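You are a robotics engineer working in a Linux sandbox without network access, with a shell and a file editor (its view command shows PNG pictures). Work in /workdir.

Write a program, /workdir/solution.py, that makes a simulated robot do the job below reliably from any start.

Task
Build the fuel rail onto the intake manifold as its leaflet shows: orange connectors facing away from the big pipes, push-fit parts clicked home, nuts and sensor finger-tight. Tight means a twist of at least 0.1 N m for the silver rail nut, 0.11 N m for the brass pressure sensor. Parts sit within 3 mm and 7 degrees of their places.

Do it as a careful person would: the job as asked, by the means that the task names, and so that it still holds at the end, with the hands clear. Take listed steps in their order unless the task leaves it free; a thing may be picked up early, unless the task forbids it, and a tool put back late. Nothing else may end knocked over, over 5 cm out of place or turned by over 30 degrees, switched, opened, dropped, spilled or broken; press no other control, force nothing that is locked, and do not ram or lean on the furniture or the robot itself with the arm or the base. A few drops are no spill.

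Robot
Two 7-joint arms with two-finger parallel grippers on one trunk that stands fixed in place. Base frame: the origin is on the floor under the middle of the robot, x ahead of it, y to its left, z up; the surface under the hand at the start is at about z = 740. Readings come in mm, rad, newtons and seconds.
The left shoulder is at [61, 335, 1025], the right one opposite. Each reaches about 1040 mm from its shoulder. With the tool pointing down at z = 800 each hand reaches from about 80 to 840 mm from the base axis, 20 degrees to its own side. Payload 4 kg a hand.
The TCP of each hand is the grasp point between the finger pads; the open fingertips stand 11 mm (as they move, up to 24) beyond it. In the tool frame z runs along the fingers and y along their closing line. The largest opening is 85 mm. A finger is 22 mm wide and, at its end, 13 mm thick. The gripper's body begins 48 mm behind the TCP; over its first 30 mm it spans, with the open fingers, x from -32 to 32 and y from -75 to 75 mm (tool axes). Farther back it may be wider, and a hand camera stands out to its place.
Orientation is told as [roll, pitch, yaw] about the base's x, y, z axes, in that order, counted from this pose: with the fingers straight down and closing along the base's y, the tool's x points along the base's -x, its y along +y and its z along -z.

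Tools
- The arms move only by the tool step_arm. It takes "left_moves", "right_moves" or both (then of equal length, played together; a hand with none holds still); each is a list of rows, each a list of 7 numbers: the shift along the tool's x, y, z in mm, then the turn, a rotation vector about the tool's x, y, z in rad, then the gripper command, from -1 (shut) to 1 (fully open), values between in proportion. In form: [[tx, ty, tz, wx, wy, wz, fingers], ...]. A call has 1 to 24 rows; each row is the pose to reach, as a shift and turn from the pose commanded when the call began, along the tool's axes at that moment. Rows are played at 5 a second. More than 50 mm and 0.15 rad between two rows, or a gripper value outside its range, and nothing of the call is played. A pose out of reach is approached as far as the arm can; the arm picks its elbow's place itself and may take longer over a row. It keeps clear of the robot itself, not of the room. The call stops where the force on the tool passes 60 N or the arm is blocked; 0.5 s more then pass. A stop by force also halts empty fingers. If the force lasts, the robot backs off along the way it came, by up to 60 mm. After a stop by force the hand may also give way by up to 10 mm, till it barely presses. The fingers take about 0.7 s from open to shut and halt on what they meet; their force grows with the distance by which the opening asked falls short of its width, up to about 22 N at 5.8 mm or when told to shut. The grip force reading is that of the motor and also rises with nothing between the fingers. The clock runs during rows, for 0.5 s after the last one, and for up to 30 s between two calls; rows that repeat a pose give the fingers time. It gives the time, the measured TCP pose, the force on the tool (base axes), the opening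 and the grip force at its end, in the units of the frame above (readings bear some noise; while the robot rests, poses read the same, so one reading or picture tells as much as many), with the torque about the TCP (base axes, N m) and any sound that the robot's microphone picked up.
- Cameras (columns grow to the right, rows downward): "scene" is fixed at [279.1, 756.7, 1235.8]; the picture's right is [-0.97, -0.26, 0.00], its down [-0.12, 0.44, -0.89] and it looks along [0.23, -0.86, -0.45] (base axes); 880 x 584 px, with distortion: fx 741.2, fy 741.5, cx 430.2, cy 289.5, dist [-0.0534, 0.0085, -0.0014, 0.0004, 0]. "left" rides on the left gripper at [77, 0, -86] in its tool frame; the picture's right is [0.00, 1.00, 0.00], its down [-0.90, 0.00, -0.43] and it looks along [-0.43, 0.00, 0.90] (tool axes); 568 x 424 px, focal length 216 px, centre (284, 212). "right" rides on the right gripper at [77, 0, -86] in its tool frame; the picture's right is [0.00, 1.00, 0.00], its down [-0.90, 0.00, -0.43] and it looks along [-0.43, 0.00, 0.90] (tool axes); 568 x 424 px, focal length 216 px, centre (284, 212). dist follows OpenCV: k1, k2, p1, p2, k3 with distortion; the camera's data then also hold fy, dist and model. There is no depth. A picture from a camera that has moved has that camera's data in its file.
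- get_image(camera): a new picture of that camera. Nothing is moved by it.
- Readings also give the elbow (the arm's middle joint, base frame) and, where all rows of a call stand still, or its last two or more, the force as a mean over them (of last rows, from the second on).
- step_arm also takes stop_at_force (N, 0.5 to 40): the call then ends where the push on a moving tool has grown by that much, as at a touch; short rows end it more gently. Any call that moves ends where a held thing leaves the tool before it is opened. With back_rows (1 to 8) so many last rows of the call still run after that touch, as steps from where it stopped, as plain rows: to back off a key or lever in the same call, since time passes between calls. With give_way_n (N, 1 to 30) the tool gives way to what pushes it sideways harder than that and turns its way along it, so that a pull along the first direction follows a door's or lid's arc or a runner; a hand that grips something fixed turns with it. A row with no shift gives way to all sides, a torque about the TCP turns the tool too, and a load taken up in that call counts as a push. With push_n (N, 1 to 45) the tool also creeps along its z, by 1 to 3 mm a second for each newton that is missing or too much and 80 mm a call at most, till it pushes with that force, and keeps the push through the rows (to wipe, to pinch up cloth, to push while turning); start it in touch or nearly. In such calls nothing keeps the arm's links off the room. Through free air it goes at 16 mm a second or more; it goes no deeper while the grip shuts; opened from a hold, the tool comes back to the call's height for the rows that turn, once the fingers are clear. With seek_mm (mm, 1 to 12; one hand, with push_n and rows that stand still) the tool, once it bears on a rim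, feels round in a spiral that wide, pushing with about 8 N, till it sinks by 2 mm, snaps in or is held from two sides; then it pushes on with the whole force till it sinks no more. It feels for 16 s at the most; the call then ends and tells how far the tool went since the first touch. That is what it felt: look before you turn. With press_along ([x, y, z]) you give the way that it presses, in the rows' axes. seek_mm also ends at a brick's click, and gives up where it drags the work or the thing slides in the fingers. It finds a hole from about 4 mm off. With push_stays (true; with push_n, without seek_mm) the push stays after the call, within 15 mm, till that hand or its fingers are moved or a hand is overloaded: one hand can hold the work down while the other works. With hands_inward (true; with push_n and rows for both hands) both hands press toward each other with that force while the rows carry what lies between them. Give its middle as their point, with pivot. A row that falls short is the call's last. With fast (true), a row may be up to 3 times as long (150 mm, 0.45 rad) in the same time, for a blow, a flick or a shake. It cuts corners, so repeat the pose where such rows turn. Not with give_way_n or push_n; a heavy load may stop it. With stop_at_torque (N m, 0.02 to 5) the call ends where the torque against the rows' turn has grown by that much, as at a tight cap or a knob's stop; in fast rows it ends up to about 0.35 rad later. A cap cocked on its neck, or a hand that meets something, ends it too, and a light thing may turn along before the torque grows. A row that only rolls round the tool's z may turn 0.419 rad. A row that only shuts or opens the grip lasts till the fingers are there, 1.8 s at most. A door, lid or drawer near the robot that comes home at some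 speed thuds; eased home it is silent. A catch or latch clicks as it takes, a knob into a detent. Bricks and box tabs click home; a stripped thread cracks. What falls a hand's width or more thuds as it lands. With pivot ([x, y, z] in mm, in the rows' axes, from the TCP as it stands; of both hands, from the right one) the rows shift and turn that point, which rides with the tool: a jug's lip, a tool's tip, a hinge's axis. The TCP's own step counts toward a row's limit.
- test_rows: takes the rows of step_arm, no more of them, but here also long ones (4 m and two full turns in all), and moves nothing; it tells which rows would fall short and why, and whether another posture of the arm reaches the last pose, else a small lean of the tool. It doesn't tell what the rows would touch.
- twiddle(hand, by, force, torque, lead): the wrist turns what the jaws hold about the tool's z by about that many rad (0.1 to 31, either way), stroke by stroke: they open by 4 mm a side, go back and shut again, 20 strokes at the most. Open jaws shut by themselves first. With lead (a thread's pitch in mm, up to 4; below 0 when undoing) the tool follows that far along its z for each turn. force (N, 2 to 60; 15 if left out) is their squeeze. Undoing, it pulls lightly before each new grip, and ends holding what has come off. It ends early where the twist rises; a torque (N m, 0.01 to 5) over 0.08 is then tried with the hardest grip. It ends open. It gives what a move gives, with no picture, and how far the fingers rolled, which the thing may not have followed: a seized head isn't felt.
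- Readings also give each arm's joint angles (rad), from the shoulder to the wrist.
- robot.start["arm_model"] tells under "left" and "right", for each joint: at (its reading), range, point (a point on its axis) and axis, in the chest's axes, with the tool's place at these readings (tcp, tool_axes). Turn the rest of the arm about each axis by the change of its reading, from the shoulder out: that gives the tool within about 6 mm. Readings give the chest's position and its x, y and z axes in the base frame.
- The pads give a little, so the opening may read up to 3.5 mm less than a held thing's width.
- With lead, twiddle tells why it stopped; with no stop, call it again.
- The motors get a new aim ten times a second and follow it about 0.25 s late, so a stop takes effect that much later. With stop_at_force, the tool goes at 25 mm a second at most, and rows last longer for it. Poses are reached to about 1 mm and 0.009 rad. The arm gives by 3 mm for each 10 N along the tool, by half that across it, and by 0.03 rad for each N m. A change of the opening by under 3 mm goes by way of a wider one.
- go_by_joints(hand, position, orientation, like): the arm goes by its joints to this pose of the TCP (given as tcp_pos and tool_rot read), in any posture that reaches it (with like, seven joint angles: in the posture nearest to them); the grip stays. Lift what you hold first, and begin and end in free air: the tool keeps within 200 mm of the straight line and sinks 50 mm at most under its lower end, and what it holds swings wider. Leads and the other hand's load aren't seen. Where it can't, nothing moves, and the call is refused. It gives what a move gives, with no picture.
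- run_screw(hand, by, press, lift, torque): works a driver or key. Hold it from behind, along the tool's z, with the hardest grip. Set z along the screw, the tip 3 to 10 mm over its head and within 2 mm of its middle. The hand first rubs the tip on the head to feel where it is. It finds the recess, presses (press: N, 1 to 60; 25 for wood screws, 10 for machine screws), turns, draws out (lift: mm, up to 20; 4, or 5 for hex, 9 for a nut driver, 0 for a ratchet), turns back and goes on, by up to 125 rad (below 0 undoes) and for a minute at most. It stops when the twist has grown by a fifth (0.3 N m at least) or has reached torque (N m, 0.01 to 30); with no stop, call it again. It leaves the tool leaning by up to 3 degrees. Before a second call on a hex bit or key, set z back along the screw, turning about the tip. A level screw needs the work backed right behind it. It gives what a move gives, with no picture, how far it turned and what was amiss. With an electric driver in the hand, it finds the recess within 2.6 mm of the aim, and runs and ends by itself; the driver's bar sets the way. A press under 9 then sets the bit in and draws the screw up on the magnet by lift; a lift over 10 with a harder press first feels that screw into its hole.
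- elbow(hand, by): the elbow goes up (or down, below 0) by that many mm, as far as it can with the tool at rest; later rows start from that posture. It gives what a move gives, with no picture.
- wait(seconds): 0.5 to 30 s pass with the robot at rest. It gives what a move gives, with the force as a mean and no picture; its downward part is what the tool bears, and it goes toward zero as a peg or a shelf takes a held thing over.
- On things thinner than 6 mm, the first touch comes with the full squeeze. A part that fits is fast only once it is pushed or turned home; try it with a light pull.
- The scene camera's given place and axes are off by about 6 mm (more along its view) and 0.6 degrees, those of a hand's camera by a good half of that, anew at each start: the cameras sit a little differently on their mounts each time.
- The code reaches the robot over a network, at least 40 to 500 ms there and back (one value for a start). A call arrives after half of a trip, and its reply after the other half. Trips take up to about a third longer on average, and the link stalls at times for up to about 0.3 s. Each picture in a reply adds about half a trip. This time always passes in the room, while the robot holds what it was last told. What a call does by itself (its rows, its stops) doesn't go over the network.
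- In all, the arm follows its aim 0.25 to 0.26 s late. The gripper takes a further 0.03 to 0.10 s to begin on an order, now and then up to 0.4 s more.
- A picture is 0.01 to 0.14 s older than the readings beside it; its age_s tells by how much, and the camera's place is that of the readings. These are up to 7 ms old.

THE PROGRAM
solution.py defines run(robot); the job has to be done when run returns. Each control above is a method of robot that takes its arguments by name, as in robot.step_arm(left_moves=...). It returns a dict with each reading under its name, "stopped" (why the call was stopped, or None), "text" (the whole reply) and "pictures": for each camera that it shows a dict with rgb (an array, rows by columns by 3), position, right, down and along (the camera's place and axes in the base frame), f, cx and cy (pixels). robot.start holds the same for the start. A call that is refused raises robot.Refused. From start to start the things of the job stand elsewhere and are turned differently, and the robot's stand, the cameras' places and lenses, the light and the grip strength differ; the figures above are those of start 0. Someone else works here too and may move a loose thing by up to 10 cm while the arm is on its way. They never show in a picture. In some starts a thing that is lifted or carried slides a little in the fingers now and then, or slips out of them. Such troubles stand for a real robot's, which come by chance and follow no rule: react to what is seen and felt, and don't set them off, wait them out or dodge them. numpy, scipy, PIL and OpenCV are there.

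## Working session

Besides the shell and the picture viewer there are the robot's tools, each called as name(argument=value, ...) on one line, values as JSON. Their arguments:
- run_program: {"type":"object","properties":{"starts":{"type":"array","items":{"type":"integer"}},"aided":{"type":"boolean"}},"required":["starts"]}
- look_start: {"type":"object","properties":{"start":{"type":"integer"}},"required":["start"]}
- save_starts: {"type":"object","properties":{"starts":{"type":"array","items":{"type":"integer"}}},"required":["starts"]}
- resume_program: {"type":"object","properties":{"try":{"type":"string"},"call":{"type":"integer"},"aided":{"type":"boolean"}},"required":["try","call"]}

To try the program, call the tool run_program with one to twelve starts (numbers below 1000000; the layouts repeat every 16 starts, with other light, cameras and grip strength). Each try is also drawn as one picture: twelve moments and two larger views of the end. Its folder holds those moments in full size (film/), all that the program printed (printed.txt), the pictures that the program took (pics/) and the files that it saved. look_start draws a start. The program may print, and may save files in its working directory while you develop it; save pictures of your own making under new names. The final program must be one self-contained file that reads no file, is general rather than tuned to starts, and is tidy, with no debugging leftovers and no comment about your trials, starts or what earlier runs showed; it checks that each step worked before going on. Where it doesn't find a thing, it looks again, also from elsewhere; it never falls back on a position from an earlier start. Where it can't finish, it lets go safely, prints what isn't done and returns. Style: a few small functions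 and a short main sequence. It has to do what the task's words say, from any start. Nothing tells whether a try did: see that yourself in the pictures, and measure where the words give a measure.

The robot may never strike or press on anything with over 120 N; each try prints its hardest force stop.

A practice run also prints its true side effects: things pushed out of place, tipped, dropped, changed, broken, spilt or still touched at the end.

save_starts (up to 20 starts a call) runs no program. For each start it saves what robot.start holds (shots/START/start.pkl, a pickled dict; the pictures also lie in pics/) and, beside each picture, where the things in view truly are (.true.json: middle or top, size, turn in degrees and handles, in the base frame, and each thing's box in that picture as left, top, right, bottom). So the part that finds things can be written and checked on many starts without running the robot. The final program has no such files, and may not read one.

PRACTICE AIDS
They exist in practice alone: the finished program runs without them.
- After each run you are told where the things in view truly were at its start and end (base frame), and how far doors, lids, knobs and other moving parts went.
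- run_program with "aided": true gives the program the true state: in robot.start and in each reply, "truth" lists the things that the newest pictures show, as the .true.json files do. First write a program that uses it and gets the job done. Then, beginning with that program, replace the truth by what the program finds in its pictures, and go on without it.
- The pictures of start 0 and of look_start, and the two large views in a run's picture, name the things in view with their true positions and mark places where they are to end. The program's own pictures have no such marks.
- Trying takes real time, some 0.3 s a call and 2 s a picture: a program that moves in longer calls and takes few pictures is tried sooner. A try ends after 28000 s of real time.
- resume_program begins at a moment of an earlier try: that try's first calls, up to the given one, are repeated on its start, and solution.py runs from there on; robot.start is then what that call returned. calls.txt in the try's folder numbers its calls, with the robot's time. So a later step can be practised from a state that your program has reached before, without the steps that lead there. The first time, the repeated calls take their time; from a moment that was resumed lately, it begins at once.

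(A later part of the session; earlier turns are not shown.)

run_program(starts=[0,1,2,3,4,5,6,7])

```text
start 0: the program ran to its end; ended at 89 s after 47 calls; force stops 0; side effects: none; picture: runs/009_start0/film.png
truly, at the start (base frame, mm): intake manifold middle [550.0, 1.0, 803.0], turned -90.0 degrees; fuel rail middle [643.0, 3.0, 778.0], turned -90.0 degrees; injector grommet middle [381.0, 195.0, 747.0], turned 130.0 degrees; injector grommet middle [358.0, -10.0, 747.0], turned -179.0 degrees; injector grommet middle [432.0, -204.0, 747.0], turned 174.0 degrees; injector grommet middle [435.0, 254.0, 747.0], turned 137.0 degrees; rail spacer middle [362.0, -83.0, 760.0], turned -148.0 degrees; rail spacer middle [480.0, -284.0, 760.0], turned -66.0 degrees; brass pressure sensor middle [330.0, -221.0, 760.0], turned 144.0 degrees; red pulse damper middle [368.0, 144.0, 757.0], turned -89.0 degrees; fuel injector middle [360.0, 92.0, 748.0], turned 178.0 degrees; fuel injector middle [495.0, 240.0, 748.0], turned -167.0 degrees; fuel injector middle [322.0, 183.0, 748.0], turned -150.0 degrees; fuel injector middle [699.0, 7.0, 748.0], turned 0.0 degrees; silver rail nut middle [381.0, -201.0, 745.0], turned 9.0 degrees; yellow dust cap middle [478.0, -6.0, 749.0], turned 65.0 degrees
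truly, at the end (base frame, mm): intake manifold middle [550.0, 1.0, 803.0], turned -90.0 degrees; fuel rail middle [643.0, 3.0, 778.0], turned -90.0 degrees; injector grommet middle [381.0, 195.0, 747.0], turned 130.0 degrees; injector grommet middle [358.0, -10.0, 747.0], turned -179.0 degrees; injector grommet middle [432.0, -204.0, 747.0], turned 174.0 degrees; injector grommet middle [435.0, 254.0, 747.0], turned 137.0 degrees; rail spacer middle [362.0, -83.0, 760.0], turned -148.0 degrees; rail spacer middle [480.0, -284.0, 760.0], turned -66.0 degrees; brass pressure sensor middle [330.0, -221.0, 760.0], turned 144.0 degrees; red pulse damper middle [368.0, 144.0, 757.0], turned -89.0 degrees; fuel injector middle [360.0, 92.0, 748.0], turned 178.0 degrees; fuel injector middle [495.0, 240.0, 748.0], turned -167.0 degrees; fuel injector middle [322.0, 183.0, 748.0], turned -150.0 degrees; fuel injector middle [699.0, 7.0, 748.0], turned 0.0 degrees; silver rail nut middle [381.0, -201.0, 745.0], turned 9.0 degrees; yellow dust cap middle [478.0, -6.0, 749.0], turned 65.0 degrees

start 1: the program ran to its end; ended at 80 s after 47 calls; force stops 0; side effects: none; picture: runs/009_start1/film.png
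truly, at the start (base frame, mm): intake manifold middle [482.0, 152.0, 803.0], turned -90.0 degrees; fuel rail middle [593.0, 153.0, 778.0], turned -90.0 degrees; injector grommet middle [321.0, 224.0, 747.0], turned 59.0 degrees; injector grommet middle [296.0, 167.0, 747.0], turned 128.0 degrees; injector grommet middle [319.0, -9.0, 751.0], turned -169.0 degrees; injector grommet middle [481.0, -61.0, 747.0], turned -80.0 degrees; rail spacer middle [366.0, -56.0, 760.0], turned -111.0 degrees; rail spacer middle [298.0, 354.0, 760.0], turned -10.0 degrees; brass pressure sensor middle [302.0, 395.0, 760.0], turned -173.0 degrees; red pulse damper middle [317.0, 18.0, 760.0], turned -1.0 degrees; fuel injector middle [367.0, 400.0, 748.0], turned -172.0 degrees; fuel injector middle [303.0, 285.0, 748.0], turned -103.0 degrees; fuel injector middle [405.0, 240.0, 782.0], turned -160.0 degrees; fuel injector middle [412.0, 126.0, 748.0], turned 14.0 degrees; silver rail nut middle [443.0, -59.0, 745.0], turned -140.0 degrees; yellow dust cap middle [305.0, 62.0, 747.0], turned -166.0 degrees
truly, at the end (base frame, mm): intake manifold middle [482.0, 152.0, 803.0], turned -90.0 degrees; injector grommet middle [321.0, 224.0, 747.0], turned 59.0 degrees; injector grommet middle [296.0, 167.0, 747.0], turned 128.0 degrees; injector grommet middle [319.0, -9.0, 751.0], turned -169.0 degrees; injector grommet middle [481.0, -61.0, 747.0], turned -80.0 degrees; rail spacer middle [366.0, -56.0, 760.0], turned -111.0 degrees; rail spacer middle [298.0, 354.0, 760.0], turned -10.0 degrees; brass pressure sensor middle [302.0, 395.0, 760.0], turned -173.0 degrees; red pulse damper middle [317.0, 18.0, 760.0], turned -1.0 degrees; fuel injector middle [367.0, 400.0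, 748.0], turned -172.0 degrees; fuel injector middle [303.0, 285.0, 748.0], turned -103.0 degrees; fuel injector middle [405.0, 240.0, 782.0], turned -160.0 degrees; fuel injector middle [412.0, 126.0, 748.0], turned 14.0 degrees; silver rail nut middle [443.0, -59.0, 745.0], turned -140.0 degrees; yellow dust cap middle [305.0, 62.0, 747.0], turned -166.0 degrees; silver rail nut middle [301.0, -48.0, 745.0], turned -104.0 degrees

start 2: the program ran to its end; ended at 85 s after 47 calls; force stops 0; side effects: none; picture: runs/009_start2/film.png
truly, at the start (base frame, mm): intake manifold middle [487.0, -1.0, 803.0], turned -90.0 degrees; fuel rail middle [618.0, 30.0, 766.0], turned 99.0 degrees; injector grommet middle [275.0, 194.0, 747.0], turned -7.0 degrees; injector grommet middle [286.0, 76.0, 747.0], turned -175.0 degrees; injector grommet middle [295.0, 118.0, 747.0], turned 153.0 degrees; injector grommet middle [263.0, 264.0, 747.0], turned -78.0 degrees; rail spacer middle [336.0, 136.0, 760.0], turned 66.0 degrees; rail spacer middle [282.0, -198.0, 760.0], turned -95.0 degrees; brass pressure sensor middle [374.0, -165.0, 760.0], turned 127.0 degrees; red pulse damper middle [272.0, 135.0, 757.0], turned 47.0 degrees; fuel injector middle [346.0, 239.0, 748.0], turned 37.0 degrees; fuel injector middle [426.0, 254.0, 754.0], turned -16.0 degrees; fuel injector middle [445.0, 221.0, 748.0], turned 177.0 degrees; fuel injector middle [315.0, -37.0, 748.0], turned 21.0 degrees; silver rail nut middle [324.0, -168.0, 745.0], turned 17.0 degrees; yellow dust cap middle [441.0, -248.0, 749.0], turned -28.0 degrees
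truly, at the end (base frame, mm): intake manifold middle [487.0, -1.0, 803.0], turned -90.0 degrees; fuel rail middle [618.0, 30.0, 766.0], turned 99.0 degrees; injector grommet middle [275.0, 194.0, 747.0], turned -7.0 degrees; injector grommet middle [286.0, 76.0, 747.0], turned -175.0 degrees; injector grommet middle [295.0, 118.0, 747.0], turned 153.0 degrees; injector grommet middle [263.0, 264.0, 747.0], turned -78.0 degrees; rail spacer middle [336.0, 136.0, 760.0], turned 66.0 degrees; rail spacer middle [282.0, -198.0, 760.0], turned -95.0 degrees; brass pressure sensor middle [374.0, -165.0, 760.0], turned 127.0 degrees; red pulse damper middle [272.0, 135.0, 757.0], turned 47.0 degrees; fuel injector middle [346.0, 239.0, 748.0], turned 37.0 degrees; fuel injector middle [426.0, 254.0, 754.0], turned -16.0 degrees; fuel injector middle [445.0, 221.0, 748.0], turned 177.0 degrees; fuel injector middle [315.0, -37.0, 748.0], turned 21.0 degrees; silver rail nut middle [324.0, -168.0, 745.0], turned 17.0 degrees; yellow dust cap middle [441.0, -248.0, 749.0], turned -28.0 degrees

start 3: the program ran to its end; ended at 89 s after 47 calls; force stops 0; side effects: none; picture: runs/009_start3/film.png
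truly, at the start (base frame, mm): intake manifold middle [582.0, 103.0, 803.0], turned -90.0 degrees; fuel rail middle [706.0, 136.0, 766.0], turned 92.0 degrees; injector grommet middle [364.0, 353.0, 747.0], turned -40.0 degrees; injector grommet middle [459.0, 365.0, 747.0], turned 95.0 degrees; injector grommet middle [389.0, 134.0, 747.0], turned -170.0 degrees; injector grommet middle [557.0, 333.0, 748.0], turned 153.0 degrees; rail spacer middle [576.0, -112.0, 760.0], turned -164.0 degrees; rail spacer middle [533.0, -143.0, 760.0], turned 29.0 degrees; brass pressure sensor middle [415.0, -138.0, 760.0], turned -135.0 degrees; red pulse damper middle [455.0, -68.0, 757.0], turned 54.0 degrees; fuel injector middle [442.0, 293.0, 748.0], turned -4.0 degrees; fuel injector middle [408.0, 47.0, 748.0], turned 166.0 degrees; fuel injector middle [362.0, 203.0, 748.0], turned -89.0 degrees; fuel injector middle [536.0, 309.0, 748.0], turned 104.0 degrees; silver rail nut middle [653.0, 96.0, 745.0], turned -36.0 degrees; yellow dust cap middle [401.0, -25.0, 749.0], turned -22.0 degrees
truly, at the end (base frame, mm): intake manifold middle [582.0, 103.0, 803.0], turned -90.0 degrees; fuel rail middle [706.0, 136.0, 766.0], turned 92.0 degrees; injector grommet middle [364.0, 353.0, 747.0], turned -40.0 degrees; injector grommet middle [459.0, 365.0, 747.0], turned 95.0 degrees; injector grommet middle [389.0, 134.0, 747.0], turned -170.0 degrees; injector grommet middle [557.0, 333.0, 748.0], turned 153.0 degrees; rail spacer middle [576.0, -112.0, 760.0], turned -164.0 degrees; rail spacer middle [533.0, -143.0, 760.0], turned 29.0 degrees; brass pressure sensor middle [415.0, -138.0, 760.0], turned -135.0 degrees; red pulse damper middle [455.0, -68.0, 757.0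], turned 54.0 degrees; fuel injector middle [442.0, 293.0, 748.0], turned -4.0 degrees; fuel injector middle [408.0, 47.0, 748.0], turned 166.0 degrees; fuel injector middle [362.0, 203.0, 748.0], turned -89.0 degrees; fuel injector middle [536.0, 309.0, 748.0], turned 104.0 degrees; silver rail nut middle [653.0, 96.0, 745.0], turned -36.0 degrees; yellow dust cap middle [401.0, -25.0, 749.0], turned -22.0 degrees

start 4: the program ran to its end; ended at 80 s after 47 calls; force stops 0; side effects: none; picture: runs/009_start4/film.png
truly, at the start (base frame, mm): intake manifold middle [594.0, 85.0, 803.0], turned -91.0 degrees; fuel rail middle [696.0, 128.0, 766.0], turned 89.0 degrees; injector grommet middle [381.0, 223.0, 747.0], turned -32.0 degrees; injector grommet middle [470.0, 329.0, 747.0], turned 147.0 degrees; injector grommet middle [431.0, 3.0, 747.0], turned 109.0 degrees; injector grommet middle [398.0, 179.0, 747.0], turned -178.0 degrees; rail spacer middle [391.0, 48.0, 760.0], turned -134.0 degrees; rail spacer middle [498.0, -84.0, 760.0], turned -124.0 degrees; brass pressure sensor middle [379.0, 4.0, 760.0], turned 58.0 degrees; red pulse damper middle [404.0, -99.0, 756.0], turned 110.0 degrees; fuel injector middle [432.0, 122.0, 748.0], turned -113.0 degrees; fuel injector middle [668.0, 357.0, 748.0], turned 2.0 degrees; fuel injector middle [570.0, 342.0, 748.0], turned -88.0 degrees; fuel injector middle [438.0, 234.0, 751.0], turned -32.0 degrees; silver rail nut middle [451.0, -88.0, 745.0], turned 25.0 degrees; yellow dust cap middle [442.0, 197.0, 747.0], turned 163.0 degrees
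truly, at the end (base frame, mm): intake manifold middle [594.0, 85.0, 803.0], turned -91.0 degrees; fuel rail middle [696.0, 128.0, 766.0], turned 89.0 degrees; injector grommet middle [381.0, 223.0, 747.0], turned -32.0 degrees; injector grommet middle [470.0, 329.0, 747.0], turned 147.0 degrees; injector grommet middle [431.0, 3.0, 747.0], turned 109.0 degrees; injector grommet middle [398.0, 179.0, 747.0], turned -178.0 degrees; rail spacer middle [391.0, 48.0, 760.0], turned -134.0 degrees; rail spacer middle [498.0, -84.0, 760.0], turned -124.0 degrees; brass pressure sensor middle [379.0, 4.0, 760.0], turned 58.0 degrees; red pulse damper middle [404.0, -99.0, 756.0], turned 110.0 degrees; fuel injector middle [432.0, 122.0, 748.0], turned -113.0 degrees; fuel injector middle [668.0, 357.0, 748.0], turned 2.0 degrees; fuel injector middle [570.0, 342.0, 748.0], turned -88.0 degrees; fuel injector middle [438.0, 234.0, 751.0], turned -32.0 degrees; silver rail nut middle [451.0, -88.0, 745.0], turned 25.0 degrees; yellow dust cap middle [442.0, 197.0, 747.0], turned 163.0 degrees

start 5: the program ran to its end; ended at 83 s after 47 calls; force stops 0; side effects: none; picture: runs/009_start5/film.png
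truly, at the start (base frame, mm): intake manifold middle [532.0, 52.0, 803.0], turned -90.0 degrees; fuel rail middle [643.0, 53.0, 778.0], turned -90.0 degrees; injector grommet middle [315.0, 176.0, 747.0], turned -155.0 degrees; injector grommet middle [478.0, 302.0, 747.0], turned -100.0 degrees; injector grommet middle [331.0, 35.0, 747.0], turned 65.0 degrees; injector grommet middle [347.0, -167.0, 747.0], turned -51.0 degrees; rail spacer middle [334.0, -123.0, 760.0], turned -100.0 degrees; rail spacer middle [381.0, 131.0, 760.0], turned -60.0 degrees; brass pressure sensor middle [409.0, -80.0, 760.0], turned -116.0 degrees; red pulse damper middle [375.0, 192.0, 757.0], turned 110.0 degrees; fuel injector middle [362.0, 303.0, 748.0], turned 58.0 degrees; fuel injector middle [345.0, 287.0, 748.0], turned -145.0 degrees; fuel injector middle [607.0, 299.0, 748.0], turned -124.0 degrees; fuel injector middle [367.0, -19.0, 748.0], turned -80.0 degrees; silver rail nut middle [406.0, -158.0, 745.0], turned 55.0 degrees; yellow dust cap middle [512.0, -158.0, 749.0], turned 1.0 degrees
truly, at the end (base frame, mm): intake manifold middle [532.0, 52.0, 803.0], turned -90.0 degrees; fuel rail middle [643.0, 53.0, 778.0], turned -90.0 degrees; injector grommet middle [315.0, 176.0, 747.0], turned -155.0 degrees; injector grommet middle [478.0, 302.0, 747.0], turned -100.0 degrees; injector grommet middle [331.0, 35.0, 747.0], turned 65.0 degrees; injector grommet middle [347.0, -167.0, 747.0], turned -51.0 degrees; rail spacer middle [334.0, -123.0, 760.0], turned -100.0 degrees; rail spacer middle [381.0, 131.0, 760.0], turned -60.0 degrees; brass pressure sensor middle [409.0, -80.0, 760.0], turned -116.0 degrees; red pulse damper middle [375.0, 192.0,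 757.0], turned 110.0 degrees; fuel injector middle [362.0, 303.0, 748.0], turned 58.0 degrees; fuel injector middle [345.0, 287.0, 748.0], turned -145.0 degrees; fuel injector middle [607.0, 299.0, 748.0], turned -124.0 degrees; fuel injector middle [367.0, -19.0, 748.0], turned -80.0 degrees; silver rail nut middle [406.0, -158.0, 745.0], turned 55.0 degrees; yellow dust cap middle [512.0, -158.0, 749.0], turned 1.0 degrees

start 6: the program ran to its end; ended at 84 s after 47 calls; force stops 0; side effects: none; picture: runs/009_start6/film.png
truly, at the start (base frame, mm): intake manifold middle [529.0, 57.0, 803.0], turned 83.0 degrees; fuel rail middle [643.0, 53.0, 778.0], turned -90.0 degrees; injector grommet middle [600.0, 279.0, 747.0], turned 150.0 degrees; injector grommet middle [322.0, 59.0, 747.0], turned -39.0 degrees; injector grommet middle [388.0, 62.0, 747.0], turned 77.0 degrees; injector grommet middle [492.0, -195.0, 747.0], turned -127.0 degrees; rail spacer middle [352.0, -134.0, 760.0], turned 139.0 degrees; rail spacer middle [335.0, -64.0, 760.0], turned -71.0 degrees; brass pressure sensor middle [400.0, -130.0, 760.0], turned 151.0 degrees; red pulse damper middle [325.0, 99.0, 756.0], turned -46.0 degrees; fuel injector middle [351.0, 275.0, 748.0], turned 68.0 degrees; fuel injector middle [366.0, 324.0, 748.0], turned 97.0 degrees; fuel injector middle [315.0, 137.0, 748.0], turned -101.0 degrees; fuel injector middle [382.0, 135.0, 748.0], turned 53.0 degrees; silver rail nut middle [366.0, 0.0, 745.0], turned 98.0 degrees; yellow dust cap middle [708.0, -23.0, 749.0], turned 15.0 degrees
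truly, at the end (base frame, mm): intake manifold middle [529.0, 57.0, 803.0], turned 83.0 degrees; fuel rail middle [643.0, 53.0, 778.0], turned -90.0 degrees; injector grommet middle [322.0, 59.0, 747.0], turned -39.0 degrees; injector grommet middle [388.0, 62.0, 747.0], turned 77.0 degrees; injector grommet middle [492.0, -195.0, 747.0], turned -127.0 degrees; rail spacer middle [352.0, -134.0, 760.0], turned 139.0 degrees; rail spacer middle [335.0, -64.0, 760.0], turned -71.0 degrees; brass pressure sensor middle [400.0, -130.0, 760.0], turned 151.0 degrees; red pulse damper middle [325.0, 99.0, 756.0], turned -46.0 degrees; fuel injector middle [351.0, 275.0, 748.0], turned 68.0 degrees; fuel injector middle [366.0, 324.0, 748.0], turned 97.0 degrees; fuel injector middle [315.0, 137.0, 748.0], turned -101.0 degrees; fuel injector middle [382.0, 135.0, 748.0], turned 53.0 degrees; silver rail nut middle [366.0, 0.0, 745.0], turned 98.0 degrees; silver rail nut middle [394.0, 159.0, 745.0], turned 87.0 degrees; yellow dust cap middle [546.0, -164.0, 749.0], turned 173.0 degrees

start 7: the program ran to its end; ended at 95 s after 47 calls; force stops 0; side effects: none; picture: runs/009_start7/film.png
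truly, at the start (base frame, mm): intake manifold middle [595.0, -34.0, 803.0], turned -92.0 degrees; fuel rail middle [693.0, -47.0, 778.0], turned -90.0 degrees; injector grommet middle [377.0, -110.0, 747.0], turned -55.0 degrees; injector grommet middle [381.0, -231.0, 747.0], turned 45.0 degrees; injector grommet middle [604.0, 177.0, 747.0], turned 169.0 degrees; injector grommet middle [513.0, -193.0, 747.0], turned -21.0 degrees; rail spacer middle [461.0, 17.0, 760.0], turned 141.0 degrees; rail spacer middle [376.0, -23.0, 760.0], turned 170.0 degrees; brass pressure sensor middle [378.0, 113.0, 760.0], turned -6.0 degrees; red pulse damper middle [436.0, -35.0, 757.0], turned -143.0 degrees; fuel injector middle [390.0, 14.0, 748.0], turned 74.0 degrees; fuel injector middle [444.0, -185.0, 748.0], turned -17.0 degrees; fuel injector middle [403.0, 239.0, 748.0], turned 44.0 degrees; fuel injector middle [414.0, 88.0, 751.0], turned 165.0 degrees; silver rail nut middle [379.0, 80.0, 745.0], turned 75.0 degrees; yellow dust cap middle [439.0, -265.0, 749.0], turned -119.0 degrees
truly, at the end (base frame, mm): intake manifold middle [595.0, -34.0, 803.0], turned -92.0 degrees; fuel rail middle [693.0, -47.0, 778.0], turned -90.0 degrees; injector grommet middle [377.0, -110.0, 747.0], turned -55.0 degrees; injector grommet middle [381.0, -231.0, 747.0], turned 45.0 degrees; injector grommet middle [604.0, 177.0, 747.0], turned 169.0 degrees; injector grommet middle [513.0, -193.0, 747.0], turned -21.0 degrees; rail spacer middle [461.0, 17.0, 760.0], turned 141.0 degrees; rail spacer middle [376.0, -23.0, 760.0], turned 170.0 degrees; brass pressure sensor middle [378.0, 113.0, 760.0], turned -6.0 degrees; red pulse damper middle [436.0, -35.0, 757.0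], turned -143.0 degrees; fuel injector middle [390.0, 14.0, 748.0], turned 74.0 degrees; fuel injector middle [444.0, -185.0, 748.0], turned -17.0 degrees; fuel injector middle [403.0, 239.0, 748.0], turned 44.0 degrees; fuel injector middle [414.0, 88.0, 751.0], turned 165.0 degrees; silver rail nut middle [379.0, 80.0, 745.0], turned 75.0 degrees; yellow dust cap middle [439.0, -265.0, 749.0], turned -119.0 degrees
```

run_program(starts=[8,9,10,11,12,13,14,15])

```text
start 8: the program ran to its end; ended at 94 s after 47 calls; force stops 0; side effects: none; picture: runs/010_start8/film.png
truly, at the start (base frame, mm): intake manifold middle [491.0, 52.0, 803.0], turned 92.0 degrees; fuel rail middle [593.0, 103.0, 778.0], turned -90.0 degrees; injector grommet middle [525.0, 296.0, 747.0], turned 46.0 degrees; injector grommet middle [411.0, 114.0, 747.0], turned 134.0 degrees; injector grommet middle [275.0, 282.0, 747.0], turned -45.0 degrees; injector grommet middle [336.0, -10.0, 747.0], turned -70.0 degrees; rail spacer middle [325.0, 230.0, 760.0], turned -144.0 degrees; rail spacer middle [510.0, 335.0, 760.0], turned 105.0 degrees; brass pressure sensor middle [267.0, 53.0, 760.0], turned -138.0 degrees; red pulse damper middle [419.0, 225.0, 755.0], turned 54.0 degrees; fuel injector middle [269.0, 121.0, 748.0], turned -91.0 degrees; fuel injector middle [308.0, 331.0, 748.0], turned 105.0 degrees; fuel injector middle [379.0, 334.0, 748.0], turned 40.0 degrees; fuel injector middle [306.0, 136.0, 748.0], turned -116.0 degrees; silver rail nut middle [657.0, 5.0, 745.0], turned 160.0 degrees; yellow dust cap middle [342.0, -135.0, 749.0], turned -12.0 degrees
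truly, at the end (base frame, mm): intake manifold middle [491.0, 52.0, 803.0], turned 92.0 degrees; fuel rail middle [593.0, 103.0, 778.0], turned -90.0 degrees; injector grommet middle [411.0, 114.0, 747.0], turned 134.0 degrees; injector grommet middle [275.0, 282.0, 747.0], turned -45.0 degrees; injector grommet middle [336.0, -10.0, 747.0], turned -70.0 degrees; rail spacer middle [325.0, 230.0, 760.0], turned -144.0 degrees; rail spacer middle [510.0, 335.0, 760.0], turned 105.0 degrees; brass pressure sensor middle [267.0, 53.0, 760.0], turned -138.0 degrees; red pulse damper middle [419.0, 225.0, 755.0], turned 54.0 degrees; fuel injector middle [269.0, 121.0, 748.0], turned -91.0 degrees; fuel injector middle [308.0, 331.0, 748.0], turned 105.0 degrees; fuel injector middle [379.0, 334.0, 748.0], turned 40.0 degrees; fuel injector middle [306.0, 136.0, 748.0], turned -116.0 degrees; silver rail nut middle [657.0, 5.0, 745.0], turned 160.0 degrees; yellow dust cap middle [342.0, -135.0, 749.0], turned -12.0 degrees; silver rail nut middle [301.0, -105.0, 745.0], turned -122.0 degrees

start 9: the program ran to its end; ended at 86 s after 47 calls; force stops 0; side effects: none; picture: runs/010_start9/film.png
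truly, at the start (base frame, mm): intake manifold middle [546.0, 42.0, 803.0], turned -89.0 degrees; fuel rail middle [643.0, 53.0, 778.0], turned -90.0 degrees; injector grommet middle [562.0, 256.0, 747.0], turned 96.0 degrees; injector grommet middle [591.0, 307.0, 747.0], turned 36.0 degrees; injector grommet middle [373.0, 122.0, 747.0], turned -70.0 degrees; injector grommet middle [382.0, -41.0, 747.0], turned -131.0 degrees; rail spacer middle [420.0, 295.0, 760.0], turned -172.0 degrees; rail spacer middle [427.0, -99.0, 760.0], turned -176.0 degrees; brass pressure sensor middle [363.0, 193.0, 760.0], turned -8.0 degrees; red pulse damper middle [374.0, 41.0, 759.0], turned 178.0 degrees; fuel injector middle [324.0, 253.0, 748.0], turned 116.0 degrees; fuel injector middle [465.0, 294.0, 748.0], turned -3.0 degrees; fuel injector middle [401.0, 51.0, 748.0], turned -142.0 degrees; fuel injector middle [485.0, 48.0, 749.0], turned 0.0 degrees; silver rail nut middle [339.0, -23.0, 745.0], turned 148.0 degrees; yellow dust cap middle [311.0, 193.0, 749.0], turned -6.0 degrees
truly, at the end (base frame, mm): intake manifold middle [546.0, 42.0, 803.0], turned -89.0 degrees; fuel rail middle [643.0, 53.0, 778.0], turned -90.0 degrees; injector grommet middle [562.0, 256.0, 747.0], turned 96.0 degrees; injector grommet middle [591.0, 307.0, 747.0], turned 36.0 degrees; injector grommet middle [373.0, 122.0, 747.0], turned -70.0 degrees; injector grommet middle [382.0, -41.0, 747.0], turned -131.0 degrees; rail spacer middle [420.0, 295.0, 760.0], turned -172.0 degrees; rail spacer middle [427.0, -99.0, 760.0], turned -176.0 degrees; brass pressure sensor middle [363.0, 193.0, 760.0], turned -8.0 degrees; red pulse damper middle [374.0, 41.0, 759.0], turned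 178.0 degrees; fuel injector middle [324.0, 253.0, 748.0], turned 116.0 degrees; fuel injector middle [465.0, 294.0, 748.0], turned -3.0 degrees; fuel injector middle [401.0, 51.0, 748.0], turned -142.0 degrees; fuel injector middle [485.0, 48.0, 749.0], turned 0.0 degrees; silver rail nut middle [339.0, -23.0, 745.0], turned 148.0 degrees; yellow dust cap middle [311.0, 193.0, 749.0], turned -6.0 degrees

start 10: the program ran to its end; ended at 86 s after 47 calls; force stops 0; side effects: none; picture: runs/010_start10/film.png
truly, at the start (base frame, mm): intake manifold middle [590.0, -2.0, 803.0], turned -88.0 degrees; fuel rail middle [693.0, 3.0, 778.0], turned -90.0 degrees; injector grommet middle [512.0, -20.0, 747.0], turned 159.0 degrees; injector grommet middle [586.0, 248.0, 747.0], turned 141.0 degrees; injector grommet middle [514.0, 65.0, 747.0], turned 6.0 degrees; injector grommet middle [402.0, -179.0, 747.0], turned -153.0 degrees; rail spacer middle [446.0, 241.0, 760.0], turned -73.0 degrees; rail spacer middle [370.0, 224.0, 760.0], turned -123.0 degrees; brass pressure sensor middle [465.0, -199.0, 760.0], turned -90.0 degrees; red pulse damper middle [437.0, -131.0, 757.0], turned 167.0 degrees; fuel injector middle [540.0, 82.0, 755.0], turned 72.0 degrees; fuel injector middle [401.0, -26.0, 748.0], turned 90.0 degrees; fuel injector middle [483.0, 308.0, 748.0], turned 132.0 degrees; fuel injector middle [389.0, 81.0, 748.0], turned 125.0 degrees; silver rail nut middle [438.0, 20.0, 745.0], turned 161.0 degrees; yellow dust cap middle [510.0, -162.0, 749.0], turned 116.0 degrees
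truly, at the end (base frame, mm): intake manifold middle [590.0, -2.0, 803.0], turned -88.0 degrees; fuel rail middle [693.0, 3.0, 778.0], turned -90.0 degrees; injector grommet middle [512.0, -20.0, 747.0], turned 159.0 degrees; injector grommet middle [586.0, 248.0, 747.0], turned 141.0 degrees; injector grommet middle [514.0, 65.0, 747.0], turned 6.0 degrees; injector grommet middle [402.0, -179.0, 747.0], turned -153.0 degrees; rail spacer middle [446.0, 241.0, 760.0], turned -73.0 degrees; rail spacer middle [370.0, 224.0, 760.0], turned -123.0 degrees; brass pressure sensor middle [465.0, -199.0, 760.0], turned -90.0 degrees; red pulse damper middle [437.0, -131.0, 757.0], turned 167.0 degrees; fuel injector middle [540.0, 82.0, 755.0], turned 72.0 degrees; fuel injector middle [401.0, -26.0, 748.0], turned 90.0 degrees; fuel injector middle [483.0, 308.0, 748.0], turned 132.0 degrees; fuel injector middle [389.0, 81.0, 748.0], turned 125.0 degrees; silver rail nut middle [438.0, 20.0, 745.0], turned 161.0 degrees; yellow dust cap middle [510.0, -162.0, 749.0], turned 116.0 degrees

start 11: the program ran to its end; ended at 84 s after 47 calls; force stops 0; side effects: none; picture: runs/010_start11/film.png
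truly, at the start (base frame, mm): intake manifold middle [532.0, 102.0, 803.0], turned -90.0 degrees; fuel rail middle [686.0, 55.0, 766.0], turned -91.0 degrees; injector grommet middle [342.0, 257.0, 747.0], turned -100.0 degrees; injector grommet middle [633.0, 301.0, 747.0], turned 128.0 degrees; injector grommet middle [339.0, 25.0, 747.0], turned 175.0 degrees; injector grommet middle [349.0, 214.0, 747.0], turned 69.0 degrees; rail spacer middle [485.0, -124.0, 760.0], turned -134.0 degrees; rail spacer middle [596.0, -118.0, 760.0], turned 136.0 degrees; brass pressure sensor middle [406.0, 11.0, 760.0], turned -42.0 degrees; red pulse damper middle [407.0, -63.0, 757.0], turned -123.0 degrees; fuel injector middle [329.0, 126.0, 748.0], turned -127.0 degrees; fuel injector middle [414.0, 351.0, 748.0], turned -69.0 degrees; fuel injector middle [322.0, -47.0, 748.0], turned -66.0 degrees; fuel injector middle [457.0, 27.0, 782.0], turned -176.0 degrees; silver rail nut middle [391.0, -129.0, 745.0], turned -107.0 degrees; yellow dust cap middle [385.0, 60.0, 749.0], turned 39.0 degrees
truly, at the end (base frame, mm): intake manifold middle [532.0, 102.0, 803.0], turned -90.0 degrees; fuel rail middle [686.0, 55.0, 766.0], turned -91.0 degrees; injector grommet middle [342.0, 257.0, 747.0], turned -100.0 degrees; injector grommet middle [339.0, 25.0, 747.0], turned 175.0 degrees; injector grommet middle [349.0, 214.0, 747.0], turned 69.0 degrees; rail spacer middle [485.0, -124.0, 760.0], turned -134.0 degrees; rail spacer middle [596.0, -118.0, 760.0], turned 136.0 degrees; brass pressure sensor middle [406.0, 11.0, 760.0], turned -42.0 degrees; red pulse damper middle [407.0, -63.0, 757.0], turned -123.0 degrees; fuel injector middle [329.0, 126.0, 748.0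], turned -127.0 degrees; fuel injector middle [414.0, 351.0, 748.0], turned -69.0 degrees; fuel injector middle [322.0, -47.0, 748.0], turned -66.0 degrees; fuel injector middle [457.0, 27.0, 782.0], turned -176.0 degrees; silver rail nut middle [391.0, -129.0, 745.0], turned -107.0 degrees; yellow dust cap middle [385.0, 60.0, 749.0], turned 39.0 degrees; silver rail nut middle [351.0, -105.0, 745.0], turned 24.0 degrees

start 12: the program ran to its end; ended at 84 s after 47 calls; force stops 0; side effects: none; picture: runs/010_start12/film.png
truly, at the start (base frame, mm): intake manifold middle [434.0, 86.0, 803.0], turned -90.0 degrees; fuel rail middle [543.0, 103.0, 778.0], turned -90.0 degrees; injector grommet middle [360.0, 154.0, 747.0], turned -92.0 degrees; injector grommet middle [276.0, 185.0, 747.0], turned -129.0 degrees; injector grommet middle [268.0, 141.0, 747.0], turned -123.0 degrees; injector grommet middle [239.0, 307.0, 747.0], turned -169.0 degrees; rail spacer middle [283.0, 229.0, 760.0], turned 84.0 degrees; rail spacer middle [303.0, -40.0, 760.0], turned 25.0 degrees; brass pressure sensor middle [344.0, -53.0, 760.0], turned 11.0 degrees; red pulse damper middle [224.0, -83.0, 757.0], turned 70.0 degrees; fuel injector middle [343.0, 336.0, 748.0], turned 38.0 degrees; fuel injector middle [429.0, 305.0, 749.0], turned -120.0 degrees; fuel injector middle [253.0, 349.0, 748.0], turned -63.0 degrees; fuel injector middle [209.0, 86.0, 748.0], turned -150.0 degrees; silver rail nut middle [257.0, -21.0, 745.0], turned -118.0 degrees; yellow dust cap middle [214.0, -181.0, 749.0], turned -48.0 degrees
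truly, at the end (base frame, mm): intake manifold middle [434.0, 86.0, 803.0], turned -90.0 degrees; fuel rail middle [543.0, 103.0, 778.0], turned -90.0 degrees; injector grommet middle [360.0, 154.0, 747.0], turned -92.0 degrees; injector grommet middle [276.0, 185.0, 747.0], turned -129.0 degrees; injector grommet middle [268.0, 141.0, 747.0], turned -123.0 degrees; injector grommet middle [239.0, 307.0, 747.0], turned -169.0 degrees; rail spacer middle [283.0, 229.0, 760.0], turned 84.0 degrees; rail spacer middle [303.0, -40.0, 760.0], turned 25.0 degrees; brass pressure sensor middle [344.0, -53.0, 760.0], turned 11.0 degrees; red pulse damper middle [224.0, -83.0, 757.0], turned 70.0 degrees; fuel injector middle [343.0, 336.0, 748.0], turned 38.0 degrees; fuel injector middle [429.0, 305.0, 749.0], turned -120.0 degrees; fuel injector middle [253.0, 349.0, 748.0], turned -63.0 degrees; fuel injector middle [209.0, 86.0, 748.0], turned -150.0 degrees; silver rail nut middle [257.0, -21.0, 745.0], turned -118.0 degrees; yellow dust cap middle [214.0, -181.0, 749.0], turned -48.0 degrees

start 13: the program ran to its end; ended at 92 s after 47 calls; force stops 0; side effects: none; picture: runs/010_start13/film.png
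truly, at the start (base frame, mm): intake manifold middle [529.0, 112.0, 803.0], turned -91.0 degrees; fuel rail middle [643.0, 103.0, 778.0], turned -90.0 degrees; injector grommet middle [414.0, 348.0, 747.0], turned 49.0 degrees; injector grommet middle [393.0, 296.0, 747.0], turned -7.0 degrees; injector grommet middle [402.0, -71.0, 747.0], turned -160.0 degrees; injector grommet middle [339.0, -118.0, 747.0], turned 158.0 degrees; rail spacer middle [323.0, 364.0, 760.0], turned 88.0 degrees; rail spacer middle [353.0, -69.0, 760.0], turned -40.0 degrees; brass pressure sensor middle [636.0, -115.0, 751.0], turned 143.0 degrees; red pulse damper middle [322.0, 206.0, 757.0], turned 17.0 degrees; fuel injector middle [494.0, 346.0, 748.0], turned 77.0 degrees; fuel injector middle [336.0, 28.0, 748.0], turned -110.0 degrees; fuel injector middle [387.0, 140.0, 748.0], turned 148.0 degrees; fuel injector middle [305.0, 135.0, 748.0], turned 94.0 degrees; silver rail nut middle [426.0, -114.0, 745.0], turned 27.0 degrees; yellow dust cap middle [596.0, -60.0, 747.0], turned 19.0 degrees
truly, at the end (base frame, mm): intake manifold middle [529.0, 112.0, 803.0], turned -91.0 degrees; fuel rail middle [643.0, 103.0, 778.0], turned -90.0 degrees; injector grommet middle [414.0, 348.0, 747.0], turned 49.0 degrees; injector grommet middle [393.0, 296.0, 747.0], turned -7.0 degrees; injector grommet middle [402.0, -71.0, 747.0], turned -160.0 degrees; injector grommet middle [339.0, -118.0, 747.0], turned 158.0 degrees; rail spacer middle [323.0, 364.0, 760.0], turned 88.0 degrees; rail spacer middle [353.0, -69.0, 760.0], turned -40.0 degrees; brass pressure sensor middle [636.0, -115.0, 751.0], turned 143.0 degrees; red pulse damper middle [322.0, 206.0, 757.0],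 turned 17.0 degrees; fuel injector middle [494.0, 346.0, 748.0], turned 77.0 degrees; fuel injector middle [336.0, 28.0, 748.0], turned -110.0 degrees; fuel injector middle [387.0, 140.0, 748.0], turned 148.0 degrees; fuel injector middle [305.0, 135.0, 748.0], turned 94.0 degrees; silver rail nut middle [426.0, -114.0, 745.0], turned 27.0 degrees; yellow dust cap middle [596.0, -60.0, 747.0], turned 19.0 degrees

start 14: the program ran to its end; ended at 95 s after 47 calls; force stops 0; side effects: none; picture: runs/010_start14/film.png
truly, at the start (base frame, mm): intake manifold middle [477.0, -41.0, 803.0], turned -92.0 degrees; fuel rail middle [593.0, -47.0, 778.0], turned -90.0 degrees; injector grommet middle [397.0, 197.0, 747.0], turned -146.0 degrees; injector grommet middle [308.0, -204.0, 747.0], turned -134.0 degrees; injector grommet middle [379.0, -256.0, 747.0], turned -99.0 degrees; injector grommet middle [315.0, -63.0, 747.0], turned 116.0 degrees; rail spacer middle [318.0, -257.0, 760.0], turned 17.0 degrees; rail spacer middle [287.0, 13.0, 760.0], turned -20.0 degrees; brass pressure sensor middle [344.0, -4.0, 760.0], turned -154.0 degrees; red pulse damper middle [288.0, 77.0, 757.0], turned -104.0 degrees; fuel injector middle [279.0, 152.0, 748.0], turned 43.0 degrees; fuel injector middle [321.0, 190.0, 748.0], turned 175.0 degrees; fuel injector middle [333.0, 126.0, 748.0], turned 18.0 degrees; fuel injector middle [292.0, -131.0, 748.0], turned -60.0 degrees; silver rail nut middle [397.0, -175.0, 745.0], turned -112.0 degrees; yellow dust cap middle [656.0, 77.0, 749.0], turned 143.0 degrees
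truly, at the end (base frame, mm): intake manifold middle [477.0, -41.0, 803.0], turned -92.0 degrees; fuel rail middle [593.0, -47.0, 778.0], turned -90.0 degrees; injector grommet middle [397.0, 197.0, 747.0], turned -146.0 degrees; injector grommet middle [308.0, -204.0, 747.0], turned -134.0 degrees; injector grommet middle [379.0, -256.0, 747.0], turned -99.0 degrees; injector grommet middle [315.0, -63.0, 747.0], turned 116.0 degrees; rail spacer middle [318.0, -257.0, 760.0], turned 17.0 degrees; rail spacer middle [287.0, 13.0, 760.0], turned -20.0 degrees; brass pressure sensor middle [344.0, -4.0, 760.0], turned -154.0 degrees; red pulse damper middle [288.0, 77.0, 757.0], turned -104.0 degrees; fuel injector middle [279.0, 152.0, 748.0], turned 43.0 degrees; fuel injector middle [321.0, 190.0, 748.0], turned 175.0 degrees; fuel injector middle [333.0, 126.0, 748.0], turned 18.0 degrees; fuel injector middle [292.0, -131.0, 748.0], turned -60.0 degrees; silver rail nut middle [397.0, -175.0, 745.0], turned -112.0 degrees; yellow dust cap middle [656.0, 77.0, 749.0], turned 143.0 degrees

start 15: the program ran to its end; ended at 87 s after 47 calls; force stops 0; side effects: none; picture: runs/010_start15/film.png
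truly, at the start (base frame, mm): intake manifold middle [546.0, -28.0, 803.0], turned -87.0 degrees; fuel rail middle [688.0, -54.0, 766.0], turned 91.0 degrees; injector grommet middle [316.0, 30.0, 747.0], turned 106.0 degrees; injector grommet middle [360.0, -7.0, 748.0], turned -8.0 degrees; injector grommet middle [381.0, 153.0, 747.0], turned -162.0 degrees; injector grommet middle [338.0, 194.0, 747.0], turned 178.0 degrees; rail spacer middle [596.0, 251.0, 760.0], turned -30.0 degrees; rail spacer middle [422.0, -180.0, 760.0], turned -81.0 degrees; brass pressure sensor middle [376.0, -127.0, 760.0], turned 121.0 degrees; red pulse damper middle [357.0, -234.0, 757.0], turned 176.0 degrees; fuel injector middle [423.0, 236.0, 748.0], turned -61.0 degrees; fuel injector middle [352.0, 252.0, 748.0], turned 65.0 degrees; fuel injector middle [326.0, 78.0, 748.0], turned 129.0 degrees; fuel injector middle [386.0, 4.0, 752.0], turned -21.0 degrees; silver rail nut middle [352.0, -59.0, 745.0], turned -169.0 degrees; yellow dust cap middle [460.0, -172.0, 749.0], turned -118.0 degrees
truly, at the end (base frame, mm): intake manifold middle [546.0, -28.0, 803.0], turned -87.0 degrees; fuel rail middle [688.0, -54.0, 766.0], turned 91.0 degrees; injector grommet middle [316.0, 30.0, 747.0], turned 106.0 degrees; injector grommet middle [360.0, -7.0, 748.0], turned -8.0 degrees; injector grommet middle [381.0, 153.0, 747.0], turned -162.0 degrees; injector grommet middle [338.0, 194.0, 747.0], turned 178.0 degrees; rail spacer middle [596.0, 251.0, 760.0], turned -30.0 degrees; rail spacer middle [422.0, -180.0, 760.0], turned -81.0 degrees; brass pressure sensor middle [376.0, -127.0, 760.0], turned 121.0 degrees; red pulse damper middle [357.0, -234.0, 757.0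], turned 176.0 degrees; fuel injector middle [423.0, 236.0, 748.0], turned -61.0 degrees; fuel injector middle [352.0, 252.0, 748.0], turned 65.0 degrees; fuel injector middle [326.0, 78.0, 748.0], turned 129.0 degrees; fuel injector middle [386.0, 4.0, 752.0], turned -21.0 degrees; silver rail nut middle [352.0, -59.0, 745.0], turned -169.0 degrees; yellow dust cap middle [460.0, -172.0, 749.0], turned -118.0 degrees
```

```bash
cd /workdir
for s in $(seq 0 15); do d=$(ls -d runs/0{09,10}_start$s 2>/dev/null); echo "== $s"; grep -v '^  #' $d/log.txt; grep -c 'reach\|stopped' $d/log.txt; done; ls runs/009_start0; cat show.py; cat dump.py
```

```text
== 0
bench [440.0 2.2 740.0] tilt 0.0 yaw 0.0 1.078
mount [3.54, 2.22, 4.85] [-5.24, -2.06, -2.38] [434.7 -0.1 740.6] tilt 0.0 yaw 0.1
mount [1.96, -3.9, 1.22] [0.89, -2.08, 2.95] [435.2 0.2 740.0] tilt 0.0 yaw 0.2
0
== 1
bench [388.2 148.2 740.0] tilt 0.0 yaw -0.6 1.077
mount [-0.42, 1.18, 1.31] [-2.18, -0.52, -10.64] [385.4 149.6 739.7] tilt 0.0 yaw -0.0
mount [-0.11, 2.0, -11.0] [-5.89, 5.97, 7.54] [385.3 149.4 739.6] tilt 0.0 yaw -0.1
0
== 2
bench [390.0 3.2 740.0] tilt 0.0 yaw 0.0 1.078
mount [4.68, 3.3, 5.77] [-0.87, -2.69, 5.64] [384.9 -0.1 740.0] tilt 0.0 yaw -0.1
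mount [0.29, -0.52, -2.63] [-2.8, 0.45, -7.19] [385.2 -0.4 739.8] tilt 0.0 yaw -0.1
0
== 3
bench [485.0 97.2 740.0] tilt 0.0 yaw 0.0 1.055
mount [0.13, 2.5, -4.92] [-3.19, -6.21, 0.4] [484.7 99.8 739.7] tilt 0.0 yaw 0.0
mount [6.18, 0.5, -3.53] [0.41, -1.38, -0.15] [484.5 99.9 739.9] tilt 0.0 yaw 0.0
0
== 4
bench [483.0 98.3 740.0] tilt 0.0 yaw 0.0 1.078
mount [-1.01, -4.14, 2.28] [-2.24, -0.79, -0.8] [484.6 99.8 739.8] tilt 0.0 yaw -0.1
mount [-1.22, -0.44, -3.91] [2.76, -1.15, 5.4] [484.3 100.1 739.4] tilt 0.0 yaw -0.1
0
== 5
bench [431.0 50.2 740.0] tilt 0.0 yaw 0.0 1.061
mount [1.56, -0.94, -7.43] [1.03, -4.19, 0.1] [434.8 49.8 739.8] tilt 0.0 yaw -0.1
mount [1.09, -0.94, 0.81] [-4.24, 0.03, -2.51] [435.2 49.6 739.9] tilt 0.0 yaw -0.0
0
== 6
bench [437.0 50.2 740.0] tilt 0.0 yaw 0.0 1.077
mount [1.46, -0.77, 5.91] [-1.62, -0.18, -6.39] [434.8 49.7 739.6] tilt 0.0 yaw 0.0
mount [-2.44, -0.18, 2.16] [-1.14, 4.87, 1.83] [435.2 49.8 739.4] tilt 0.0 yaw 0.1
0
== 7
bench [486.0 -50.8 740.0] tilt 0.0 yaw 0.0 1.084
mount [-0.29, 1.06, 0.2] [-1.64, 0.8, -0.69] [484.7 -50.1 740.3] tilt 0.0 yaw -0.0
mount [-0.95, 3.18, 4.67] [-1.54, -2.26, 0.29] [485.1 -50.3 739.7] tilt 0.0 yaw 0.0
0
== 8
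bench [386.0 100.2 740.0] tilt 0.0 yaw 0.0 1.04
mount [0.14, 0.77, 0.22] [-1.93, 0.17, 0.48] [385.1 99.5 740.1] tilt 0.0 yaw 0.0
mount [-1.65, -5.01, -2.2] [-5.34, 0.48, 5.37] [385.0 99.8 740.1] tilt 0.0 yaw 0.0
0
== 9
bench [435.0 49.2 740.0] tilt 0.0 yaw 0.0 1.078
mount [0.77, -1.69, 0.39] [-4.78, -6.72, 3.27] [434.9 49.6 740.0] tilt 0.0 yaw -0.1
mount [-2.54, -3.13, -5.67] [-2.07, -7.4, 3.41] [435.3 49.4 740.4] tilt 0.0 yaw -0.0
0
== 10
bench [482.0 -4.8 740.0] tilt 0.0 yaw 0.0 1.063
mount [-5.25, -2.27, -5.71] [-3.87, 2.2, -3.85] [485.4 -0.2 740.3] tilt 0.0 yaw 0.1
mount [-1.6, -2.38, -4.54] [3.49, -0.9, -6.84] [485.2 0.0 739.9] tilt 0.0 yaw 0.2
0
== 11
bench [439.3 102.2 740.0] tilt 0.0 yaw 0.6 1.078
mount [2.5, 1.05, 4.93] [-0.47, -5.21, 3.99] [435.3 100.1 740.5] tilt 0.0 yaw -0.0
mount [1.94, 1.92, 1.2] [2.51, -1.3, -2.02] [435.1 99.6 740.2] tilt 0.0 yaw 0.1
0
== 12
bench [328.0 101.2 740.0] tilt 0.0 yaw 0.0 1.082
mount [0.05, -5.29, 2.53] [4.99, 2.44, 0.76] [335.3 100.1 739.9] tilt 0.0 yaw 0.1
mount [-1.27, 0.54, -0.25] [-4.23, 3.29, 9.77] [335.5 99.5 739.5] tilt 0.0 yaw 0.1
0
== 13
bench [433.3 99.2 740.0] tilt 0.0 yaw 0.6 1.062
mount [-0.49, 1.06, -6.57] [-1.24, -1.49, 6.85] [434.9 100.0 739.9] tilt 0.0 yaw -0.0
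mount [0.36, -1.13, -3.29] [-1.87, -1.61, 2.46] [434.9 100.3 739.7] tilt 0.0 yaw -0.0
0
== 14
bench [383.0 -44.8 740.0] tilt 0.0 yaw 0.0 1.013
mount [1.33, -0.07, -9.3] [-2.95, 1.87, 2.04] [384.7 -50.1 739.9] tilt 0.0 yaw 0.0
mount [0.29, 1.45, 1.32] [-0.21, -5.36, 0.15] [385.1 -50.0 739.7] tilt 0.0 yaw -0.1
0
== 15
bench [431.0 3.2 740.0] tilt 0.0 yaw 0.0 1.042
mount [3.69, -3.36, -0.93] [0.81, 0.14, -3.08] [435.2 -0.1 739.8] tilt 0.0 yaw 0.0
mount [3.63, 0.66, -0.12] [1.01, 4.57, -1.77] [435.1 -0.4 739.4] tilt 0.0 yaw 0.1
0
calls.txt
film
film.png
log.txt
pics
printed.txt
solution.py
v0005.pkl
v0007.pkl
v0009.pkl
v0012.pkl
v0014.pkl
v0016.pkl
v0018.pkl
v0020.pkl
v0022.pkl
v0024.pkl
v0026.pkl
v0028.pkl
v0031.pkl
v0033.pkl
v0036.pkl
v0038.pkl
v0040.pkl
v0042.pkl
v0044.pkl
v0046.pkl
import sys,cv2,pickle,numpy as np
# show.py out scale cols files...
out,sc,cols=sys.argv[1],float(sys.argv[2]),int(sys.argv[3])
ims=[]
for f in sys.argv[4:]:
    crop=None
    if '@' in f: f,c=f.split('@'); crop=list(map(int,c.split(',')))
    im=pickle.load(open(f,'rb'))['pic']['rgb'][:,:,::-1] if f.endswith('pkl') else cv2.imread(f)
    if crop: im=im[crop[1]:crop[3],crop[0]:crop[2]]
    im=cv2.resize(np.ascontiguousarray(im),None,fx=sc,fy=sc,interpolation=cv2.INTER_CUBIC)
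    cv2.putText(im,f.split('/')[-1][:-4],(3,12),0,0.45,(0,255,255),1)
    ims.append(im)
H=max(i.shape[0] for i in ims);W=max(i.shape[1] for i in ims)
ims=[np.pad(i,((0,H-i.shape[0]),(0,W-i.shape[1]),(0,0))) for i in ims]
while len(ims)%cols: ims.append(ims[0]*0)
cv2.imwrite('pics/'+out+'.png',np.vstack([np.hstack(ims[i:i+cols]) for i in range(0,len(ims),cols)]))
import json,sys,glob,pickle
for s in map(int,sys.argv[1:]):
    seen={}
    for c in ['scene','left','right']:
        d=json.load(open(f'shots/{s}/pics/000_{c}.true.json'))
        for t in d['things']:
            k=(t['name'],tuple(t['centre']))
            seen.setdefault(k,[t,''])[1]+=c[0]
        extra=[k for k in d if k not in('time_s','things')]
        if extra: print(extra)
    st=pickle.load(open(f'shots/{s}/start.pkl','rb'))
    print('START',s,'cam',st['pictures']['scene']['position'],'L',st['left_tcp_pos'],'R',st['right_tcp_pos'],st['chest position'])
    for k in sorted(seen):
        t,c=seen[k]
        ex={a:b for a,b in t.items() if a not in('name','centre','size','yaw','tilt','foot_top_z','box')}
        print('  ',t['name'][:14].ljust(14),[int(v) for v in t['centre']],'yaw',int(t['yaw']),'tilt',t['tilt'],[int(v) for v in t['foot_top_z']],c,ex or '')
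```

```bash
cd /workdir && d=runs/009_start1; python3 show.py s 1 3 $d/v0016.pkl $d/v0018.pkl $d/v0020.pkl $d/v0026.pkl $d/v0024.pkl $d/v0022.pkl $d/v0040.pkl $d/v0042.pkl $d/v0044.pkl; ./lg.sh $d 2>/dev/null | head -5; cat lg.sh; grep -n look $d/log.txt | tr '\n' ' '
```

```text
#!/bin/bash
# lg.sh run [from] : compact log
tail -n +${2:-1} runs/$1*/log.txt | sed -E "s/; the commanded pose now lies on the row's line, as far along as the tool got//g; s/; the commanded pose[^\"']*//g; s/stopped in row ([0-9]+) \((left|right) hand\): the force on the tool changed by as much as was asked/STOP\1/; s/, 'stopped in row.*//; s/, -?0\.0[01]?, -?0\.0[01]?\] w/] w/; s/ M \[[^]]*, ([^],]*)\]/ Mz \1/; s/'stopped': //" | cut -c1-${3:-330}
7:  #5 look l 10:  #7 look l 12:  #9 look l 15:  #12 look l 17:  #14 look l 19:  #16 look l 22:  #18 look l 24:  #20 look l 26:  #22 look l 28:  #24 look l 30:  #26 look l 32:  #28 look l 35:  #31 look r 37:  #33 look r 40:  #36 look r 42:  #38 look r 44:  #40 look r 47:  #42 look r 49:  #44 look r 51:  #46 look r 
```

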